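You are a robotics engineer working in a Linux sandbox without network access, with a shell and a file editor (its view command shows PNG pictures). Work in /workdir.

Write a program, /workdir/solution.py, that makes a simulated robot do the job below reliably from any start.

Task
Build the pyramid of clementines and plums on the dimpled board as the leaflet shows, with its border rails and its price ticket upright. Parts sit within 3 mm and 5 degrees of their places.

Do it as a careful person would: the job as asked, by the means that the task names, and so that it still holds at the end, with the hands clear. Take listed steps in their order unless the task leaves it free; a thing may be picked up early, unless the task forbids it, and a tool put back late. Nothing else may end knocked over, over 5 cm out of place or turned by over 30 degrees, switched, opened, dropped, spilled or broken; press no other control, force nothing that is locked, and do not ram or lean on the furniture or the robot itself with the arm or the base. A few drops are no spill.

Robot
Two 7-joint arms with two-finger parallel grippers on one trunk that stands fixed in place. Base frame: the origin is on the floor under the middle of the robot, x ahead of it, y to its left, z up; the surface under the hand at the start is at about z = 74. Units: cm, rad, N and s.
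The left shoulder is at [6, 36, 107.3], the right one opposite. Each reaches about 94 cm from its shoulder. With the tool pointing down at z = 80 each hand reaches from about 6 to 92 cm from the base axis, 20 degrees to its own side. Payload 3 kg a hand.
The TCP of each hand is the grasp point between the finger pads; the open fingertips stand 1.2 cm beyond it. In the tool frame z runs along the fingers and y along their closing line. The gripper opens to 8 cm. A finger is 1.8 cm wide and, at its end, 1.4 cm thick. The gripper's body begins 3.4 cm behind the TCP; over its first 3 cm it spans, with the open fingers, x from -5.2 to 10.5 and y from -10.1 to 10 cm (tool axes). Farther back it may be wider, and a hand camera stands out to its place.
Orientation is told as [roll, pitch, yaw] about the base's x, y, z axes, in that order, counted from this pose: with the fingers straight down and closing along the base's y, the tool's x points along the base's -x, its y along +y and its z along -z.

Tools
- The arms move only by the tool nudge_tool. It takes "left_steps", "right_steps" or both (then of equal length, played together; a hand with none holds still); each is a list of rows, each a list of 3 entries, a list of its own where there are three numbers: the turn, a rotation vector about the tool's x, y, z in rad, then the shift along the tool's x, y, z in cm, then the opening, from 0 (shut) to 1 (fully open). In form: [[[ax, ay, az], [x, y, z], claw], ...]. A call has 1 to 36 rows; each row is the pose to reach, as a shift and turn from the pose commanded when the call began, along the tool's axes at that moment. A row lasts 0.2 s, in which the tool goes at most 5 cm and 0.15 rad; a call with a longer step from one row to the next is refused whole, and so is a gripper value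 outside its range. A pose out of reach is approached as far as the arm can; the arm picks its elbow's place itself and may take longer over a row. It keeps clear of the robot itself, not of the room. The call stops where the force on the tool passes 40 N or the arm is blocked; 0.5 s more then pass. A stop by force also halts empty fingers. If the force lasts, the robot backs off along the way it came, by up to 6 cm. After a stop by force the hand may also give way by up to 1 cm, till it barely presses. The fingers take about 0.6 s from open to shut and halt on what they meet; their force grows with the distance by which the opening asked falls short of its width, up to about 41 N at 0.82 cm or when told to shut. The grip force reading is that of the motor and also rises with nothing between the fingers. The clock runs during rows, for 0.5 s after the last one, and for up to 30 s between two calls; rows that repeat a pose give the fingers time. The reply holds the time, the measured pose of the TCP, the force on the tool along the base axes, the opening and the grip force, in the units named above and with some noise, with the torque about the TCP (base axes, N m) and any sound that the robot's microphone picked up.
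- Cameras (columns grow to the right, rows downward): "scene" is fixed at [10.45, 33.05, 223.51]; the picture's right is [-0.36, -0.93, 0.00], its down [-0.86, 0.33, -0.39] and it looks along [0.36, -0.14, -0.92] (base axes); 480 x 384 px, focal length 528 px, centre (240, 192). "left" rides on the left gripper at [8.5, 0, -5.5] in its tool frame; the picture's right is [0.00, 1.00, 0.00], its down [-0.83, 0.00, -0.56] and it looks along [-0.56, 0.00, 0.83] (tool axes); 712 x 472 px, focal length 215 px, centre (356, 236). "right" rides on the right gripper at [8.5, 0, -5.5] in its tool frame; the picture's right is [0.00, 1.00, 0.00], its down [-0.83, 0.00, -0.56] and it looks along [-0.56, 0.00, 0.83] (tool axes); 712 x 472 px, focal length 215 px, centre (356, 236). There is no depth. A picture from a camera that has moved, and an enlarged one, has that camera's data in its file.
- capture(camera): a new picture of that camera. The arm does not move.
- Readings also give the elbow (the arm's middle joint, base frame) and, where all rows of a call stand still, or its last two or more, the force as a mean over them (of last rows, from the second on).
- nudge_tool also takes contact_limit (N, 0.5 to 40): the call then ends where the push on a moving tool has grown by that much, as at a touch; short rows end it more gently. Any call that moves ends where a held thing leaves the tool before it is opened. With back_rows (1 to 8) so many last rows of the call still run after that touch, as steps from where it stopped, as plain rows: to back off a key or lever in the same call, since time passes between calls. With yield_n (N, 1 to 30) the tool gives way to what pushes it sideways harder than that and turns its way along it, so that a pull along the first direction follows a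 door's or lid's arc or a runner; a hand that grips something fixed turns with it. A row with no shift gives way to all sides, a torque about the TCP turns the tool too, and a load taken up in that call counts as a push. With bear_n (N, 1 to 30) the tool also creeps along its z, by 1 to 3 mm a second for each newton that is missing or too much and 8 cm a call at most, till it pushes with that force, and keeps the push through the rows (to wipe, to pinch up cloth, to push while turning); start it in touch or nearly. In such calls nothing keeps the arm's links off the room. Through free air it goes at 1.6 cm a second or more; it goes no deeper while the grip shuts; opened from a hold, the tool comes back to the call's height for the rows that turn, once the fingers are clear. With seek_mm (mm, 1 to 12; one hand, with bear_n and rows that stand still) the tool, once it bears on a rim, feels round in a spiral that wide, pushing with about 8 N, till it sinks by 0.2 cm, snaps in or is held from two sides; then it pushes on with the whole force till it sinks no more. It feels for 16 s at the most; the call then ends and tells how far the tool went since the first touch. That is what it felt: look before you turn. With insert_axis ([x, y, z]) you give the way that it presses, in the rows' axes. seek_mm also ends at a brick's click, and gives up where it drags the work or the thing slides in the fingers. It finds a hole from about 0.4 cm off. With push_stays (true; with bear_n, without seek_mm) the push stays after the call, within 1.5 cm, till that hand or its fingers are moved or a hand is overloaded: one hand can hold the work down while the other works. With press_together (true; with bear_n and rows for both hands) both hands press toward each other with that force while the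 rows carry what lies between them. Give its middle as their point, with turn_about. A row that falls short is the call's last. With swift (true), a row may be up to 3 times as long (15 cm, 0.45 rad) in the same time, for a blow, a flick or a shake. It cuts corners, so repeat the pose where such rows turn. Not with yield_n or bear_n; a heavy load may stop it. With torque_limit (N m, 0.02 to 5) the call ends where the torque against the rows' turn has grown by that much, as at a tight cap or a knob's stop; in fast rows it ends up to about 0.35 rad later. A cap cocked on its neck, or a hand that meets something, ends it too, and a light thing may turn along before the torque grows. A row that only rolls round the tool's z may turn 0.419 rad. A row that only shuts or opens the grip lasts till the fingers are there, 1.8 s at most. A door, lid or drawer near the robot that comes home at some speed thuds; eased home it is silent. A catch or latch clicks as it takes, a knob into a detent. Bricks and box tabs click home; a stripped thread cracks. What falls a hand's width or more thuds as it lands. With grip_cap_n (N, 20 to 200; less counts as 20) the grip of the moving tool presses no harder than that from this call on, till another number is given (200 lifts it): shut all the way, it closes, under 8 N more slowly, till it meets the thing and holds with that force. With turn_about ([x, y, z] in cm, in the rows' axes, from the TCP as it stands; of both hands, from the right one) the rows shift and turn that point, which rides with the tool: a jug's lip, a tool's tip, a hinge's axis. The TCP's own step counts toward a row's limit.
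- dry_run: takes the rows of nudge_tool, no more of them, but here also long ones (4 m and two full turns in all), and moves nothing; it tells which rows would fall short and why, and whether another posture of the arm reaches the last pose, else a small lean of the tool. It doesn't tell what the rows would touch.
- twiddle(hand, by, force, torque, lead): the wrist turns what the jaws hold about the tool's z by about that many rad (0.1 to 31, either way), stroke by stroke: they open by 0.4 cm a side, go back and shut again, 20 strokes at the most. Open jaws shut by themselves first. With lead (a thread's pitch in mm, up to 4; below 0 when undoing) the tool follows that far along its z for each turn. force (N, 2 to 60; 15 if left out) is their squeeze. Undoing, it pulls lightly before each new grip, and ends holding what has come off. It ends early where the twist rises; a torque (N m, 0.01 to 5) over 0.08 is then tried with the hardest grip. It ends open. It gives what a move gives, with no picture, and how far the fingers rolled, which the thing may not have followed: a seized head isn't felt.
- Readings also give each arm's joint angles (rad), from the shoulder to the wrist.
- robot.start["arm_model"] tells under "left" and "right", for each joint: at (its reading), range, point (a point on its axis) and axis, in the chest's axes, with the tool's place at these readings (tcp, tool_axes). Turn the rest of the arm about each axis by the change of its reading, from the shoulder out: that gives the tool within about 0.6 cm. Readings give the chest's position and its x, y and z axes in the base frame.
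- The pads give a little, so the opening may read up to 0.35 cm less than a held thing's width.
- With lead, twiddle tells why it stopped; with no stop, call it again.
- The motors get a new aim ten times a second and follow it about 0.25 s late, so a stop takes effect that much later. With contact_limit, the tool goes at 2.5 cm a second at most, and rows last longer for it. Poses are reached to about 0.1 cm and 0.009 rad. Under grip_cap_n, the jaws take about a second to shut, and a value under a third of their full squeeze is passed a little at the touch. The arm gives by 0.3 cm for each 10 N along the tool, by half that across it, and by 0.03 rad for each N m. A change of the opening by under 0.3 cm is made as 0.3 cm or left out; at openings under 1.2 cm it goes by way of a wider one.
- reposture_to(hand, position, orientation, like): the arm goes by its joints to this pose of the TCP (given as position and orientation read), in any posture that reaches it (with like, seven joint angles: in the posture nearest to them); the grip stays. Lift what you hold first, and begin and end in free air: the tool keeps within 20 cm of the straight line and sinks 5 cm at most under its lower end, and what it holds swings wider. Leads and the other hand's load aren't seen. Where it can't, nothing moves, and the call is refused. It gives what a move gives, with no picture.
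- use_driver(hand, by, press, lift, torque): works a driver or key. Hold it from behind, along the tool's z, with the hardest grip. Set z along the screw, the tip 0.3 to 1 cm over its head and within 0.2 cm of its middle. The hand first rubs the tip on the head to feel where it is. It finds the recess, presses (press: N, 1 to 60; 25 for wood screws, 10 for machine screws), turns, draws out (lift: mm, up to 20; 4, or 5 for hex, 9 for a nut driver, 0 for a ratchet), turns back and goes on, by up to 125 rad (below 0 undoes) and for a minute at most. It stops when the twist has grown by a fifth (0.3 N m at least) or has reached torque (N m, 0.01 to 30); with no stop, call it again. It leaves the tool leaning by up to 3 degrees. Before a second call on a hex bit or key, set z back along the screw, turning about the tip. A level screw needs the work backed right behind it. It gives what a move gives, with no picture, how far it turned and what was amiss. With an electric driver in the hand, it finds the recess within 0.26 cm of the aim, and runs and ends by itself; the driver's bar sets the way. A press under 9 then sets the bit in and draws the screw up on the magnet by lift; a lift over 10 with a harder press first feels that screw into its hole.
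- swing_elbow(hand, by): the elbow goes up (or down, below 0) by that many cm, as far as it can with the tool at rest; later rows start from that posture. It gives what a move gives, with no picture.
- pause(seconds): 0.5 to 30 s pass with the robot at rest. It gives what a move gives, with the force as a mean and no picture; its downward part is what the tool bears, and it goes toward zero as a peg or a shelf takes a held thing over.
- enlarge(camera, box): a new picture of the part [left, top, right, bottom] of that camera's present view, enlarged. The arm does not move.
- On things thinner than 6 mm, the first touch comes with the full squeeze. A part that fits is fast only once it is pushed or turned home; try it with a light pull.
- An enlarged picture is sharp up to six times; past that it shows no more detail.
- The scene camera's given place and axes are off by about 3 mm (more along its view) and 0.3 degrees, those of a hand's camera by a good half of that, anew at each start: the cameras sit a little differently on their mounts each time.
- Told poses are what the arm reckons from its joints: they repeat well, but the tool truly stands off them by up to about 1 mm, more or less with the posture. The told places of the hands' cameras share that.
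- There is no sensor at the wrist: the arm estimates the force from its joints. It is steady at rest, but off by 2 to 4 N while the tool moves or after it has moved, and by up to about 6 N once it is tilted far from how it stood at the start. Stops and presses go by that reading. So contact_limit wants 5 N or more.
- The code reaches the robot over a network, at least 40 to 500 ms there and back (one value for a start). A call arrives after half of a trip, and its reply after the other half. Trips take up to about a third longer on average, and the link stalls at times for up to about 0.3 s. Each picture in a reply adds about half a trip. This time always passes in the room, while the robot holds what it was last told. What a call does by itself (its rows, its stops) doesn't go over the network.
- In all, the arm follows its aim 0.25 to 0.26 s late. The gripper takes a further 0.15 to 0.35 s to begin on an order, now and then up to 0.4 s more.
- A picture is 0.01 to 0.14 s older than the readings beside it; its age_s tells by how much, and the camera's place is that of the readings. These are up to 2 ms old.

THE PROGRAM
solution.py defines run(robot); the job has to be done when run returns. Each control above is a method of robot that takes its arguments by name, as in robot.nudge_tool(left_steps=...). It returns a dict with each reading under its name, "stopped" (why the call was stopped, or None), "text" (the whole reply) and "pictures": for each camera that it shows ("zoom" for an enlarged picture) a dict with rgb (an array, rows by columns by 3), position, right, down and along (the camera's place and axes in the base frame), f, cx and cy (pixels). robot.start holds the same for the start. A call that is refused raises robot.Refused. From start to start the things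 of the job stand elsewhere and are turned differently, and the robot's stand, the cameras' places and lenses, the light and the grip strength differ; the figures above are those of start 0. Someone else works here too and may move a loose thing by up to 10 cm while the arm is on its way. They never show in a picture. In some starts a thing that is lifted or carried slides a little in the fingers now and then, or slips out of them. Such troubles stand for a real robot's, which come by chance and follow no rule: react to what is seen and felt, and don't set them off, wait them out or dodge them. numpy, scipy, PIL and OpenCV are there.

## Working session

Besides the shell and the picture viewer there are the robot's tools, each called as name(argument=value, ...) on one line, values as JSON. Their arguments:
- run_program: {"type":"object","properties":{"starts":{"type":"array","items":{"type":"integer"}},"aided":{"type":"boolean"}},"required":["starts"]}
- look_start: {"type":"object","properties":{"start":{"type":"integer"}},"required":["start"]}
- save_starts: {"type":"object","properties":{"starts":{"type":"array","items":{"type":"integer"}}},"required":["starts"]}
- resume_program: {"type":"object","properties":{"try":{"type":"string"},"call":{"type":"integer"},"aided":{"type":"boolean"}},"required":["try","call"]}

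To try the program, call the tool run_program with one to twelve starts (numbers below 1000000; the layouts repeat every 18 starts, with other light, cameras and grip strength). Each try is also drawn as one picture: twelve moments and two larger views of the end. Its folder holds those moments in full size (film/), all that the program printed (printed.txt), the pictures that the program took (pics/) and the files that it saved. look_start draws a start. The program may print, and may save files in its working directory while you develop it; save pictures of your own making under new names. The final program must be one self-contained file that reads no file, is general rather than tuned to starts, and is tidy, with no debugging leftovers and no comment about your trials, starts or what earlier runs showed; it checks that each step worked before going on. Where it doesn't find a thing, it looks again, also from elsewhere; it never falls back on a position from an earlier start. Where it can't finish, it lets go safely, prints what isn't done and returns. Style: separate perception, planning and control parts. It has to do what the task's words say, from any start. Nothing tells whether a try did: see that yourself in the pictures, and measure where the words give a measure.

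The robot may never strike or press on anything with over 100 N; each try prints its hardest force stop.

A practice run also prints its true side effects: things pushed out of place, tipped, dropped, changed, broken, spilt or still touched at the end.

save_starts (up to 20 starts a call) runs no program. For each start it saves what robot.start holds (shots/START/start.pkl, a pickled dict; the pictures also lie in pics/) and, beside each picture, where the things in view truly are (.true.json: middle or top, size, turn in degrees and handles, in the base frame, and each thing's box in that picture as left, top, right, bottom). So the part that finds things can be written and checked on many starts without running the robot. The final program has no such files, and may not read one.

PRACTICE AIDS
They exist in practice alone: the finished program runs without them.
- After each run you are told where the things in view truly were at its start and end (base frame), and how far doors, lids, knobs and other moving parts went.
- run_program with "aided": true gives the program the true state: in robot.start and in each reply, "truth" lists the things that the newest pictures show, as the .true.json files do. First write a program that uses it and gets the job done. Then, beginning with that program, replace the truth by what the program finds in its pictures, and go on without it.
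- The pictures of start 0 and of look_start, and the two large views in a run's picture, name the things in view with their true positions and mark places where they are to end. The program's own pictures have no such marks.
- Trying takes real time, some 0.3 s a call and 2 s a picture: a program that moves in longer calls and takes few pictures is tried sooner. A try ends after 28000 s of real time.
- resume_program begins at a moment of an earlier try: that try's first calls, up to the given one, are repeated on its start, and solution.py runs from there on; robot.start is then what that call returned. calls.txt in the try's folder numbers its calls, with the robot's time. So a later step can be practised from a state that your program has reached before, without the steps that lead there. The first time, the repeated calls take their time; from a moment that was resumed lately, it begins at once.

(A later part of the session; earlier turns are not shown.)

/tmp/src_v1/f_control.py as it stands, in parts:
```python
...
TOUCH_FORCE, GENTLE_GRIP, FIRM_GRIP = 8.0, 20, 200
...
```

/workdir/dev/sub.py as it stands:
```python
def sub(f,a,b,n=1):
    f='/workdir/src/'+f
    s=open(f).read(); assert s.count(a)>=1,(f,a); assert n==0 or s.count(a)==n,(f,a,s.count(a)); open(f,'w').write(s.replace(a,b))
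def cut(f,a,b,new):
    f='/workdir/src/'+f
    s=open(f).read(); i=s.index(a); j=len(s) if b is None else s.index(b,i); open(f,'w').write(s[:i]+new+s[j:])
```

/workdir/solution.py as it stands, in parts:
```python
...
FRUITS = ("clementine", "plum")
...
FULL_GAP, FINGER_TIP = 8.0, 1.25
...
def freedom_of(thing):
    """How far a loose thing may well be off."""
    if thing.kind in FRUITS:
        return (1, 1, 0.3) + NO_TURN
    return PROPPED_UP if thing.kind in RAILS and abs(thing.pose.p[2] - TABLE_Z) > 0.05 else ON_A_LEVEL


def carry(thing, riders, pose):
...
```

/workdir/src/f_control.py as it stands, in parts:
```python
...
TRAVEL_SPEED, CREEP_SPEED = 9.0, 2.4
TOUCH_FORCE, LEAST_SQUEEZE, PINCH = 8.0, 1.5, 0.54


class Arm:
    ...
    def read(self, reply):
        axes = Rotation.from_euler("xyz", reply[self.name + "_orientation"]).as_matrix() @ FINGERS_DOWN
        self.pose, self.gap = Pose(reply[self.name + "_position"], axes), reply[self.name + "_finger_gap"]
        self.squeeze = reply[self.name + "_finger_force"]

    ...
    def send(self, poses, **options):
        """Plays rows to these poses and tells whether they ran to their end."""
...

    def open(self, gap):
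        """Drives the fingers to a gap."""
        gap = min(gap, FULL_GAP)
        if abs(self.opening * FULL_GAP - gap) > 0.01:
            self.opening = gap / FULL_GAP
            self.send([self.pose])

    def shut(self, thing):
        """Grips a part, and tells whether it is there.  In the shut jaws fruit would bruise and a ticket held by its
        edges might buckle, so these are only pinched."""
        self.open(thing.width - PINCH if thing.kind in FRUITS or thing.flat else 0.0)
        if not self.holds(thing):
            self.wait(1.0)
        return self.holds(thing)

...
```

run_program(starts=[321,326,329,47,44,48,57,38])

```text
start 321: the program ran to its end; ended at 234 s after 117 calls; force stops 0; side effects: py plum9 broken; py plum11 broken; picture: runs/057_start321/film.png
truly, at the start (base frame, cm): dimpled display board middle [47.4, 9.4, 76.7], turned 93.0 degrees; green border rail middle [34.9, -16.1, 75.4], turned 70.0 degrees; green border rail middle [42.0, -18.0, 75.4], turned -90.0 degrees; white border rail middle [46.8, -22.2, 75.4], turned -95.0 degrees; white border rail middle [52.4, -18.0, 75.4], turned -90.0 degrees; clementine middle [41.9, 64.5, 76.4], turned 130.0 degrees; clementine middle [33.6, 41.3, 76.4], turned -102.0 degrees; clementine middle [43.6, 35.6, 77.1], turned 95.0 degrees; clementine middle [43.5, 28.7, 77.1], turned 12.0 degrees; clementine middle [60.4, 58.1, 76.4], turned -119.0 degrees; clementine middle [50.3, 42.4, 77.1], turned 48.0 degrees; clementine middle [31.1, 52.9, 76.4], turned -168.0 degrees; clementine middle [73.0, 48.8, 76.4], turned 132.0 degrees; clementine middle [72.1, 37.7, 76.4], turned 67.0 degrees; clementine middle [57.2, 42.4, 77.1], turned -90.0 degrees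; plum middle [59.8, -9.6, 77.1], turned 142.0 degrees
truly, at the end (base frame, cm): dimpled display board middle [47.4, 9.4, 76.7], turned 93.0 degrees; green border rail middle [34.9, -16.1, 75.4], turned 70.0 degrees; green border rail middle [42.0, -18.0, 75.4], turned -90.0 degrees; white border rail middle [46.8, -22.2, 75.4], turned -95.0 degrees; white border rail middle [52.4, -18.0, 75.4], turned -90.0 degrees; clementine middle [41.9, 64.5, 76.4], turned 130.0 degrees; clementine middle [33.6, 41.3, 76.4], turned -102.0 degrees; clementine middle [43.6, 35.6, 77.1], turned 95.0 degrees; clementine middle [43.5, 28.7, 77.1], turned 12.0 degrees; clementine middle [60.4, 58.1, 76.4], turned -119.0 degrees; clementine middle [50.3, 42.4, 77.1], turned 48.0 degrees; clementine middle [31.1, 52.9, 76.4], turned -168.0 degrees; clementine middle [73.0, 48.8, 76.4], turned 132.0 degrees; clementine middle [72.1, 37.7, 76.4], turned 67.0 degrees; clementine middle [57.2, 42.4, 77.1], turned -90.0 degrees; plum middle [59.8, -9.6, 77.0], turned 137.0 degrees
The pyramid is built.
SUMMARY 117 calls 234 s

start 326: the program ran to its end; ended at 287 s after 148 calls; force stops 0; side effects: none; picture: runs/057_start326/film.png
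truly, at the start (base frame, cm): dimpled display board middle [53.3, 8.1, 76.7], turned -92.0 degrees; green border rail middle [38.8, -16.0, 75.4], turned -89.0 degrees; green border rail middle [47.6, -37.1, 75.4], turned -172.0 degrees; white border rail middle [43.1, -15.7, 75.4], turned -94.0 degrees; white border rail middle [50.7, -22.0, 75.4], turned -97.0 degrees; clementine middle [39.5, 53.1, 76.4], turned 146.0 degrees; clementine middle [79.4, 48.2, 76.4], turned 79.0 degrees; clementine middle [48.9, 36.4, 77.1], turned 96.0 degrees; clementine middle [40.0, 28.2, 76.4], turned -37.0 degrees; clementine middle [55.3, 50.1, 77.1], turned -69.0 degrees; clementine middle [55.8, 64.3, 76.4], turned 164.0 degrees; clementine middle [55.5, 36.5, 77.1], turned 58.0 degrees; clementine middle [55.7, 29.7, 77.1], turned -73.0 degrees; clementine middle [74.1, 60.8, 76.4], turned -90.0 degrees; clementine middle [62.2, 43.5, 77.1], turned -89.0 degrees; plum middle [65.3, -9.8, 77.1], turned 145.0 degrees
truly, at the end (base frame, cm): dimpled display board middle [53.3, 8.1, 76.7], turned -92.0 degrees; green border rail middle [38.8, -16.0, 75.4], turned -89.0 degrees; green border rail middle [47.6, -37.1, 75.4], turned -172.0 degrees; white border rail middle [43.1, -15.7, 75.4], turned -94.0 degrees; white border rail middle [50.7, -22.0, 75.4], turned -97.0 degrees; clementine middle [39.5, 53.1, 76.4], turned 146.0 degrees; clementine middle [79.4, 48.2, 76.4], turned 79.0 degrees; clementine middle [48.9, 36.4, 77.1], turned 96.0 degrees; clementine middle [40.0, 28.2, 76.4], turned -37.0 degrees; clementine middle [55.3, 50.1, 77.1], turned -69.0 degrees; clementine middle [55.8, 64.3, 76.4], turned 164.0 degrees; clementine middle [55.5, 36.5, 77.1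], turned 58.0 degrees; clementine middle [55.7, 29.7, 77.1], turned -73.0 degrees; clementine middle [62.2, 43.5, 77.1], turned -89.0 degrees; plum middle [65.3, -9.9, 77.1], turned 143.0 degrees; plum middle [74.1, -16.2, 76.4], turned -148.0 degrees
The pyramid is built.
SUMMARY 148 calls 286 s

start 329: the program ran to its end; ended at 366 s after 159 calls; force stops 0; side effects: none; picture: runs/057_start329/film.png
truly, at the start (base frame, cm): dimpled display board middle [69.5, -8.2, 76.7], turned -91.0 degrees; green border rail middle [54.5, -33.6, 75.4], turned -86.0 degrees; green border rail middle [67.7, -32.9, 75.4], turned 96.0 degrees; white border rail middle [53.3, -10.1, 75.4], turned -92.0 degrees; white border rail middle [72.4, -33.0, 75.4], turned -90.0 degrees; clementine middle [60.4, 48.7, 76.4], turned -157.0 degrees; clementine middle [83.6, 43.9, 76.4], turned -67.0 degrees; clementine middle [62.6, 21.3, 77.1], turned 92.0 degrees; clementine middle [54.3, 33.6, 76.4], turned 7.0 degrees; clementine middle [70.6, 45.5, 76.4], turned 172.0 degrees; clementine middle [69.6, 27.8, 77.1], turned 46.0 degrees; clementine middle [69.2, 21.0, 77.1], turned 54.0 degrees; clementine middle [54.0, 16.9, 76.4], turned 121.0 degrees; clementine middle [76.7, 34.3, 77.1], turned -75.0 degrees; clementine middle [92.8, 32.9, 76.4], turned 143.0 degrees; plum middle [79.1, -25.5, 77.1], turned 146.0 degrees
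truly, at the end (base frame, cm): dimpled display board middle [69.5, -8.2, 76.7], turned -91.0 degrees; green border rail middle [54.5, -33.6, 75.4], turned -86.0 degrees; green border rail middle [67.7, -32.9, 75.4], turned 96.0 degrees; white border rail middle [53.3, -10.1, 75.4], turned -92.0 degrees; white border rail middle [72.4, -33.0, 75.4], turned -90.0 degrees; clementine middle [60.4, 48.7, 76.4], turned -157.0 degrees; clementine middle [83.6, 43.9, 76.4], turned -67.0 degrees; clementine middle [62.6, 21.3, 77.1], turned 92.0 degrees; clementine middle [54.3, 33.6, 76.4], turned 7.0 degrees; clementine middle [70.6, 45.5, 76.4], turned 172.0 degrees; clementine middle [69.6, 27.8, 77.1], turned 46.0 degrees; clementine middle [69.2, 21.0, 77.1], turned 54.0 degrees; clementine middle [54.0, 16.9, 76.4], turned 121.0 degrees; clementine middle [76.7, 34.3, 77.1], turned -75.0 degrees; clementine middle [92.8, 32.9, 76.4], turned 143.0 degrees; plum middle [79.0, -25.4, 77.1], turned 143.0 degrees
The pyramid is built.
SUMMARY 159 calls 366 s

start 47: the program ran to its end; ended at 272 s after 149 calls; force stops 0; side effects: none; picture: runs/057_start47/film.png
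truly, at the start (base frame, cm): dimpled display board middle [54.4, 2.1, 76.7], turned -93.0 degrees; green border rail middle [39.9, -25.3, 75.4], turned 91.0 degrees; green border rail middle [46.1, -24.5, 75.4], turned -103.0 degrees; white border rail middle [53.3, -27.7, 75.4], turned -87.0 degrees; white border rail middle [57.4, -28.0, 75.4], turned -90.0 degrees; clementine middle [37.4, 20.3, 76.4], turned 36.0 degrees; clementine middle [68.1, 53.0, 76.4], turned -173.0 degrees; clementine middle [38.9, 34.4, 76.4], turned -118.0 degrees; clementine middle [39.2, 42.3, 76.4], turned -88.0 degrees; clementine middle [54.9, 40.2, 77.1], turned -69.0 degrees; clementine middle [55.6, 52.8, 76.4], turned 179.0 degrees; clementine middle [55.1, 26.6, 77.1], turned 58.0 degrees; clementine middle [55.3, 19.8, 77.1], turned -72.0 degrees; clementine middle [77.0, 31.0, 76.4], turned -168.0 degrees; clementine middle [61.8, 33.6, 77.1], turned -88.0 degrees; plum middle [65.0, -22.6, 77.1], turned 142.0 degrees
truly, at the end (base frame, cm): dimpled display board middle [54.4, 2.1, 76.7], turned -93.0 degrees; green border rail middle [39.9, -25.3, 75.4], turned 91.0 degrees; green border rail middle [46.1, -24.5, 75.4], turned -103.0 degrees; white border rail middle [53.3, -27.7, 75.4], turned -87.0 degrees; white border rail middle [57.4, -28.0, 75.4], turned -90.0 degrees; clementine middle [37.4, 20.3, 76.4], turned 36.0 degrees; clementine middle [68.1, 53.0, 76.4], turned -173.0 degrees; clementine middle [38.9, 34.4, 76.4], turned -118.0 degrees; clementine middle [39.2, 42.3, 76.4], turned -88.0 degrees; clementine middle [54.9, 40.2, 77.1], turned -69.0 degrees; clementine middle [55.6, 52.8, 76.4], turned 179.0 degrees; clementine middle [55.1, 26.6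, 77.1], turned 58.0 degrees; clementine middle [55.3, 19.8, 77.1], turned -72.0 degrees; clementine middle [77.0, 31.0, 76.4], turned -168.0 degrees; clementine middle [61.8, 33.6, 77.1], turned -88.0 degrees; plum middle [65.0, -22.6, 77.1], turned 139.0 degrees
The pyramid is built.
SUMMARY 149 calls 272 s

start 44: the program ran to its end; ended at 288 s after 147 calls; force stops 0; side effects: none; picture: runs/057_start44/film.png
truly, at the start (base frame, cm): dimpled display board middle [56.6, -5.1, 76.7], turned 93.0 degrees; green border rail middle [46.0, -42.9, 75.4], turned -77.0 degrees; green border rail middle [52.6, -33.8, 75.4], turned -87.0 degrees; white border rail middle [57.5, -32.0, 75.4], turned -89.0 degrees; white border rail middle [62.4, -33.0, 75.4], turned -90.0 degrees; clementine middle [43.9, 37.8, 76.4], turned -180.0 degrees; clementine middle [52.3, 29.0, 77.1], turned -159.0 degrees; clementine middle [52.6, 22.2, 77.1], turned 96.0 degrees; clementine middle [41.8, 10.6, 76.4], turned 2.0 degrees; clementine middle [51.9, 46.7, 76.4], turned 58.0 degrees; clementine middle [65.7, 47.4, 76.4], turned 99.0 degrees; clementine middle [42.9, 20.7, 76.4], turned 141.0 degrees; clementine middle [59.4, 15.6, 77.1], turned -73.0 degrees; clementine middle [82.9, 32.4, 76.4], turned 6.0 degrees; clementine middle [65.9, 29.3, 77.1], turned -89.0 degrees; plum middle [68.5, -23.8, 77.1], turned 146.0 degrees
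truly, at the end (base frame, cm): dimpled display board middle [51.3, -7.1, 76.7], turned 93.0 degrees; green border rail middle [46.0, -42.9, 75.4], turned -77.0 degrees; green border rail middle [52.6, -33.8, 75.4], turned -87.0 degrees; white border rail middle [57.5, -32.0, 75.4], turned -89.0 degrees; white border rail middle [62.4, -33.0, 75.4], turned -90.0 degrees; clementine middle [43.9, 37.8, 76.4], turned -180.0 degrees; clementine middle [52.3, 29.0, 77.1], turned -159.0 degrees; clementine middle [52.6, 22.2, 77.1], turned 96.0 degrees; clementine middle [41.8, 10.6, 76.4], turned 2.0 degrees; clementine middle [51.9, 46.7, 76.4], turned 58.0 degrees; clementine middle [65.7, 47.4, 76.4], turned 99.0 degrees; clementine middle [42.9, 20.7, 76.4], turned 141.0 degrees; clementine middle [59.4, 15.6, 77.1], turned -73.0 degrees; clementine middle [82.9, 32.4, 76.4], turned 6.0 degrees; clementine middle [65.9, 29.3, 77.1], turned -89.0 degrees; plum middle [68.5, -23.8, 77.1], turned 144.0 degrees
The pyramid is built.
SUMMARY 147 calls 288 s

start 48: the program ran to its end; ended at 332 s after 153 calls; force stops 0; side effects: none; picture: runs/057_start48/film.png
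truly, at the start (base frame, cm): dimpled display board middle [51.6, 10.5, 76.7], turned -92.0 degrees; green border rail middle [39.0, -14.9, 75.4], turned -100.0 degrees; green border rail middle [47.0, -16.2, 75.4], turned -91.0 degrees; white border rail middle [52.0, -17.0, 75.4], turned -86.0 degrees; white border rail middle [57.8, -38.0, 75.4], turned -96.0 degrees; clementine middle [62.1, 63.2, 76.4], turned -109.0 degrees; clementine middle [43.1, 57.1, 76.4], turned -80.0 degrees; clementine middle [77.2, 46.8, 76.4], turned -151.0 degrees; clementine middle [40.7, 32.6, 76.4], turned -83.0 degrees; clementine middle [51.7, 61.7, 76.4], turned -68.0 degrees; clementine middle [39.4, 42.2, 76.4], turned 101.0 degrees; clementine middle [54.3, 36.9, 77.1], turned 56.0 degrees; clementine middle [54.3, 30.1, 77.1], turned -74.0 degrees; clementine middle [77.5, 57.1, 76.4], turned -159.0 degrees; clementine middle [61.2, 43.7, 77.1], turned -90.0 degrees; plum middle [58.7, -12.3, 76.4], turned 11.0 degrees
truly, at the end (base frame, cm): dimpled display board middle [51.6, 10.5, 76.7], turned -92.0 degrees; green border rail middle [39.0, -14.9, 75.4], turned -100.0 degrees; green border rail middle [47.0, -16.2, 75.4], turned -91.0 degrees; white border rail middle [52.0, -17.0, 75.4], turned -86.0 degrees; white border rail middle [57.8, -38.0, 75.4], turned -96.0 degrees; clementine middle [62.1, 63.2, 76.4], turned -109.0 degrees; clementine middle [43.1, 57.1, 76.4], turned -80.0 degrees; clementine middle [77.2, 46.8, 76.4], turned -151.0 degrees; clementine middle [40.7, 32.6, 76.4], turned -83.0 degrees; clementine middle [51.7, 61.7, 76.4], turned -68.0 degrees; clementine middle [39.4, 42.2, 76.4], turned 101.0 degrees; clementine middle [54.3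, 36.9, 77.1], turned 56.0 degrees; clementine middle [54.3, 30.1, 77.1], turned -74.0 degrees; clementine middle [77.5, 57.1, 76.4], turned -159.0 degrees; clementine middle [61.2, 43.7, 77.1], turned -90.0 degrees; plum middle [58.7, -12.2, 76.4], turned 11.0 degrees
The pyramid is built.
SUMMARY 153 calls 332 s

start 57: the program ran to its end; ended at 296 s after 147 calls; force stops 0; side effects: none; picture: runs/057_start57/film.png
truly, at the start (base frame, cm): dimpled display board middle [62.0, 5.3, 76.7], turned 87.0 degrees; green border rail middle [52.1, -20.8, 75.4], turned -96.0 degrees; green border rail middle [57.6, -20.6, 75.4], turned -91.0 degrees; white border rail middle [61.7, -22.4, 75.4], turned -90.0 degrees; white border rail middle [67.0, -21.1, 75.4], turned -92.0 degrees; clementine middle [57.0, 46.2, 77.1], turned -161.0 degrees; clementine middle [47.9, 27.7, 76.4], turned -81.0 degrees; clementine middle [57.0, 32.6, 77.1], turned 95.0 degrees; clementine middle [57.0, 25.8, 77.1], turned 13.0 degrees; clementine middle [61.6, 57.1, 76.4], turned 157.0 degrees; clementine middle [51.0, 56.2, 76.4], turned 89.0 degrees; clementine middle [63.7, 32.6, 77.1], turned 57.0 degrees; clementine middle [86.9, 41.2, 76.4], turned 160.0 degrees; clementine middle [48.7, 45.8, 76.4], turned 0.0 degrees; clementine middle [70.6, 39.4, 77.1], turned -90.0 degrees; plum middle [85.3, -38.0, 76.4], turned -163.0 degrees
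truly, at the end (base frame, cm): dimpled display board middle [62.0, 5.3, 76.7], turned 87.0 degrees; green border rail middle [52.1, -20.8, 75.4], turned -96.0 degrees; green border rail middle [57.6, -20.6, 75.4], turned -91.0 degrees; white border rail middle [61.7, -22.4, 75.4], turned -90.0 degrees; white border rail middle [67.0, -21.1, 75.4], turned -92.0 degrees; clementine middle [47.9, 27.7, 76.4], turned -81.0 degrees; clementine middle [57.0, 32.6, 77.1], turned 95.0 degrees; clementine middle [57.0, 25.8, 77.1], turned 13.0 degrees; clementine middle [63.7, 32.6, 77.1], turned 57.0 degrees; clementine middle [86.9, 41.2, 76.4], turned 160.0 degrees; clementine middle [70.6, 39.4, 77.1], turned -90.0 degrees; plum middle [85.3, -37.9, 76.4], turned -163.0 degrees; plum middle [84.6, -30.2, 76.4], turned -47.0 degrees; plum middle [77.6, -45.3, 76.4], turned 25.0 degrees; plum middle [58.4, -43.2, 76.4], turned -109.0 degrees; black price ticket middle [77.8, 39.7, 77.0], turned -87.0 degrees
The pyramid is built.
SUMMARY 147 calls 296 s

start 38: the program ran to its end; ended at 255 s after 132 calls; force stops 0; side effects: py plum10 broken; py plum11 broken; picture: runs/057_start38/film.png
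truly, at the start (base frame, cm): dimpled display board middle [53.3, 8.1, 76.7], turned -92.0 degrees; green border rail middle [38.8, -16.0, 75.4], turned -89.0 degrees; green border rail middle [47.6, -37.1, 75.4], turned -172.0 degrees; white border rail middle [43.1, -15.7, 75.4], turned -94.0 degrees; white border rail middle [50.7, -22.0, 75.4], turned -97.0 degrees; clementine middle [39.5, 53.1, 76.4], turned 146.0 degrees; clementine middle [79.4, 48.2, 76.4], turned 79.0 degrees; clementine middle [48.9, 36.4, 77.1], turned 96.0 degrees; clementine middle [40.0, 28.2, 76.4], turned -37.0 degrees; clementine middle [55.3, 50.1, 77.1], turned -69.0 degrees; clementine middle [55.8, 64.3, 76.4], turned 164.0 degrees; clementine middle [55.5, 36.5, 77.1], turned 58.0 degrees; clementine middle [55.7, 29.7, 77.1], turned -73.0 degrees; clementine middle [74.1, 60.8, 76.4], turned -90.0 degrees; clementine middle [62.2, 43.5, 77.1], turned -89.0 degrees; plum middle [65.3, -9.8, 77.1], turned 145.0 degrees
truly, at the end (base frame, cm): dimpled display board middle [53.3, 8.1, 76.7], turned -92.0 degrees; green border rail middle [38.8, -16.0, 75.4], turned -89.0 degrees; green border rail middle [47.6, -37.1, 75.4], turned -172.0 degrees; white border rail middle [43.1, -15.7, 75.4], turned -94.0 degrees; white border rail middle [50.7, -22.0, 75.4], turned -97.0 degrees; clementine middle [39.5, 53.1, 76.4], turned 146.0 degrees; clementine middle [79.4, 48.2, 76.4], turned 79.0 degrees; clementine middle [48.9, 36.4, 77.1], turned 96.0 degrees; clementine middle [40.0, 28.2, 76.4], turned -37.0 degrees; clementine middle [55.3, 50.1, 77.1], turned -69.0 degrees; clementine middle [55.8, 64.3, 76.4], turned 164.0 degrees; clementine middle [55.5, 36.5, 77.1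], turned 58.0 degrees; clementine middle [55.7, 29.7, 77.1], turned -73.0 degrees; clementine middle [74.1, 60.8, 76.4], turned -90.0 degrees; clementine middle [62.2, 43.5, 77.1], turned -89.0 degrees; plum middle [65.1, -9.8, 77.1], turned 143.0 degrees
The pyramid is built.
SUMMARY 132 calls 255 s
```

```bash
cd /workdir && for f in runs/057_*/log.txt; do echo $f; grep PLUM $f | sed 's/^\[[0-9 ]*\] PLUM//'; done
```

```text
runs/057_start321/log.txt
 20 7.2 4.57/13.6 4.58/13.5 4.58/12.9 4.57/13.4 4.57/13.3 4.61/11.1 4.61/11.0 4.62/9.5
 200 7.2 4.54/8.0 4.45/13.2,4.42/0.2 EVENT
 20 7.2 4.55/13.4 4.56/12.8 4.56/13.0 4.56/13.3 4.57/12.8 4.57/13.0 4.61/10.4 4.61/10.4
 200 7.2 4.52/10.6 4.56/8.6 4.56/8.7 4.56/9.0 4.24/31.9,4.44/0.3 EVENT
runs/057_start326/log.txt
 20 7.2 4.59/10.5 4.60/11.1 4.60/10.5 4.62/11.2 4.62/11.3 4.63/8.8 4.65/9.0 4.63/8.7
 200 7.2 4.60/11.3 4.58/9.9 4.58/10.1 4.58/10.5 4.59/10.3 4.60/7.8 4.60/9.6 4.63/7.7
 20 7.2 4.60/10.9 4.62/10.1 4.60/12.1 4.60/12.0 4.62/10.0 4.63/9.2 4.63/9.1 4.63/8.3
 200 7.2 4.58/10.8 4.60/8.8 4.60/9.0 4.56/11.7 4.58/10.8 4.60/7.9 4.60/9.0 4.63/7.2
runs/057_start329/log.txt
 20 7.2 4.56/7.7 4.60/7.5 4.60/6.8 4.56/7.5 4.60/6.9 4.60/8.1 4.60/6.7 4.64/5.2
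 200 7.9 4.60/7.5 4.60/8.3 4.60/7.9 4.60/8.4 4.60/6.9 4.60/7.2 4.52/10.2 4.64/7.5
 20 7.9 4.64/9.8 4.60/10.5 4.60/12.2 4.60/10.3 4.60/10.7 4.64/8.4 4.64/10.0 4.64/10.9
 200 7.2 4.52/12.5 4.60/7.1 4.56/7.8 4.56/7.5 4.56/7.4 4.60/5.3 4.60/6.5 4.60/5.5
runs/057_start38/log.txt
 20 7.2 4.60/10.7 4.56/10.5 4.60/10.4 4.60/9.8 4.60/10.5 4.60/9.2 4.60/10.3 4.60/8.7
 200 7.2 4.37/35.5,4.41/0.2 EVENT
 20 7.2 4.56/11.0 4.56/11.8 4.52/11.8 4.56/9.9 4.56/10.3 4.56/8.5 4.56/8.4 4.60/8.2
 200 7.2 4.60/10.2 4.56/10.0 4.56/10.2 4.56/10.5 4.56/10.4 4.60/8.8 4.64/7.0 4.45/0.0,4.48/1.6 EVENT
runs/057_start44/log.txt
 20 7.2 4.62/15.7 4.60/15.8 4.62/15.9 4.65/15.4 4.62/15.5 4.65/12.7 4.65/13.3 4.67/11.1
 200 7.2 4.60/13.8 4.60/13.6 4.60/13.9 4.60/13.3 4.60/13.4 4.65/11.2 4.65/10.7 4.65/11.0
 20 7.2 4.60/12.3 4.62/14.2 4.62/13.9 4.62/14.5 4.62/13.8 4.65/10.6 4.65/11.4 4.67/9.6
 200 7.2 4.60/14.2 4.62/13.6 4.62/13.7 4.62/13.6 4.62/14.2 4.67/11.1 4.67/10.8 4.67/11.1
runs/057_start47/log.txt
 20 7.2 4.63/12.2 4.60/14.5 4.62/13.6 4.63/13.7 4.63/13.5 4.64/10.8 4.66/11.4 4.66/9.8
 200 7.9 4.62/12.5 4.63/13.6 4.63/11.9 4.63/11.8 4.64/13.0 4.64/12.9 4.64/12.5 4.68/11.0
 20 7.2 4.63/12.9 4.60/14.8 4.60/14.6 4.60/14.9 4.63/12.2 4.66/13.6 4.67/10.5 4.67/9.9
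 200 7.2 4.63/13.3 4.61/14.2 4.64/12.7 4.58/16.5 4.64/12.3 4.64/12.9 4.64/13.4 4.68/11.3
runs/057_start48/log.txt
 20 7.2 4.64/19.7 4.68/19.9 4.68/18.9 4.68/19.4 4.64/18.9 4.64/14.3 4.64/14.0 4.68/13.9
 200 7.2 4.60/14.7 4.60/14.7 4.62/12.0 4.58/14.9 4.62/12.7 4.62/11.4 4.62/11.4 4.62/11.1
 20 7.2 4.56/15.4 4.60/13.7 4.60/13.1 4.60/14.0 4.60/14.6 4.58/13.9 4.62/11.6 4.62/11.3
 200 7.9 4.58/16.4 4.60/14.8 4.60/14.5 4.60/15.0 4.60/14.5 4.64/12.4 4.64/11.1 4.64/11.3
runs/057_start57/log.txt
 20 7.2 4.59/13.7 4.62/13.6 4.62/13.7 4.62/13.3 4.62/13.8 4.64/11.2 4.64/10.7 4.64/9.1
 200 7.2 4.59/12.6 4.59/13.2 4.59/13.2 4.59/13.3 4.59/13.2 4.64/11.2 4.64/10.0 4.67/9.8
 20 7.2 4.62/13.6 4.59/14.4 4.59/14.3 4.59/14.5 4.62/13.7 4.64/10.8 4.62/12.1 4.67/9.2
 200 7.2 4.59/10.2 4.56/13.3 4.59/10.4 4.56/13.1 4.59/10.5 4.59/11.6 4.56/13.6 4.62/9.7
```

```bash
cd /workdir && python3 - <<'E'
exec(open('/workdir/dev/sub.py').read())
sub('f_control.py','''TOUCH_FORCE, LEAST_SQUEEZE, PINCH = 8.0, 1.5, 0.54
''','''TOUCH_FORCE, LEAST_SQUEEZE, GENTLE_GRIP, FULL_GRIP = 8.0, 1.5, 20, 200
FRUIT_PINCH, EDGE_PINCH = 0.58, 0.54
''')
sub('f_control.py','''    def open(self, gap):
        """Drives the fingers to a gap."""
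        gap = min(gap, FULL_GAP)
        if abs(self.opening * FULL_GAP - gap) > 0.01:
            self.opening = gap / FULL_GAP
            self.send([self.pose])
''','''    def open(self, gap, cap=FULL_GRIP):
        """Drives the fingers to a gap; under a low cap on their force they go slowly."""
        gap = min(gap, FULL_GAP)
        if abs(self.opening * FULL_GAP - gap) > 0.01:
            self.opening = gap / FULL_GAP
            self.send([self.pose], grip_cap_n=cap)
''')
sub('f_control.py','''        self.open(thing.width - PINCH if thing.kind in FRUITS or thing.flat else 0.0)
''','''        if thing.kind in FRUITS:
            self.open(thing.width - FRUIT_PINCH, GENTLE_GRIP)
        else:
            self.open(thing.width - EDGE_PINCH if thing.flat else 0.0)
''')
E
grep -n "PINCH" src/*.py; python3 dev/final.py; diff bak/final_041.py solution.py; cat dev/measure.py | head -60
```

```text
src/f_control.py:10:FRUIT_PINCH, EDGE_PINCH = 0.58, 0.54
src/f_control.py:86:            self.open(thing.width - FRUIT_PINCH, GENTLE_GRIP)
src/f_control.py:88:            self.open(thing.width - EDGE_PINCH if thing.flat else 0.0)
unused: ['run']
unused local probes {'step'}
2239 lines; over 130: []
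1632c1632,1633
< TOUCH_FORCE, LEAST_SQUEEZE, PINCH = 8.0, 1.5, 0.54
---
> TOUCH_FORCE, LEAST_SQUEEZE, GENTLE_GRIP, FULL_GRIP = 8.0, 1.5, 20, 200
> FRUIT_PINCH, EDGE_PINCH = 0.58, 0.54
1696,1697c1697,1698
<     def open(self, gap):
<         """Drives the fingers to a gap."""
---
>     def open(self, gap, cap=FULL_GRIP):
>         """Drives the fingers to a gap; under a low cap on their force they go slowly."""
1701c1702
<             self.send([self.pose])
---
>             self.send([self.pose], grip_cap_n=cap)
1706c1707,1710
<         self.open(thing.width - PINCH if thing.kind in FRUITS or thing.flat else 0.0)
---
>         if thing.kind in FRUITS:
>             self.open(thing.width - FRUIT_PINCH, GENTLE_GRIP)
>         else:
>             self.open(thing.width - EDGE_PINCH if thing.flat else 0.0)
exec(open('/workdir/dev/load.py').read())
import sys,re; sys.path.insert(0,'/workdir/dev')
from cap import captures
def note(*a): pass
def measure(run,bx,by,yaw):
    C=captures(run); ns=sorted(C)[-3:]
    B=Pose.level(bx,by,TABLE_Z,np.radians(yaw))@Pose((0,1.3,0))
    views=[]
    for n in ns:
        cam=Camera(); v=pic(C[n],cam,8.0 if n!=ns[0] else 2.2)
        px=v.image.reshape(-1,3)
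        board=Thing('board',B); parts=[Thing(p.kind,B@p.pose) for p in PLACES]
        tab=Thing('table',Pose((bx+8,by,TABLE_Z)))
        try: set_balance(v,tab)
        except Exception: pass
        s=fit(board,[v],parts+[board],(0.5,0.5,0.3,0.01,0.01,0.03),riders=[p for p in parts if p.kind!='ticket'])
        v.told=B@board.pose.inv()@v.told
        views.append(v)
    parts=[Thing(p.kind,B@p.pose) for p in PLACES]; board=Thing('board',B); best=[]
    for lean in (0,-.05,.05,-.1,.1):
        t=Thing('ticket',B@PLACES[-1].pose@Pose(axes=turn(X*lean)))
        s=fit(t,views,parts[:-1]+[board],(0.2,0.1,0.2,0.1,0.03,0.03))
        best.append((s[0]*np.sqrt(colour_share(t,views,parts[:-1]+[board])),s[0],t))
    _,s,t=max(best,key=lambda b:b[0]); off=(B@PLACES[-1].pose).inv()@t.pose
    mid=off.out(Z*2.5)-Z*2.5
    return 'ticket middle off %s = %.1f mm, turn %s deg, support %.2f'%(mid,10*norm(mid),np.degrees(rotation_vector(off.R)).round(1),s)
for a in sys.argv[2:]:
    st,bx,by,yaw=a.split(','); run='/workdir/runs/%s_start%s'%(sys.argv[1],st)
    L=open(run+'/calls.txt').read().split('\n')
    print(st,measure(run,float(bx),float(by),float(yaw)),'pauses',[l.split()[0] for l in L if 'pause' in l],flush=True)
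```

```bash
cd /workdir && cp solution.py bak/final_058.py && rm -rf bak/src_058 && cp -r src bak/src_058 && md5sum solution.py
```

```text
bafe47190e0e145ab270726c422546ef  solution.py
```

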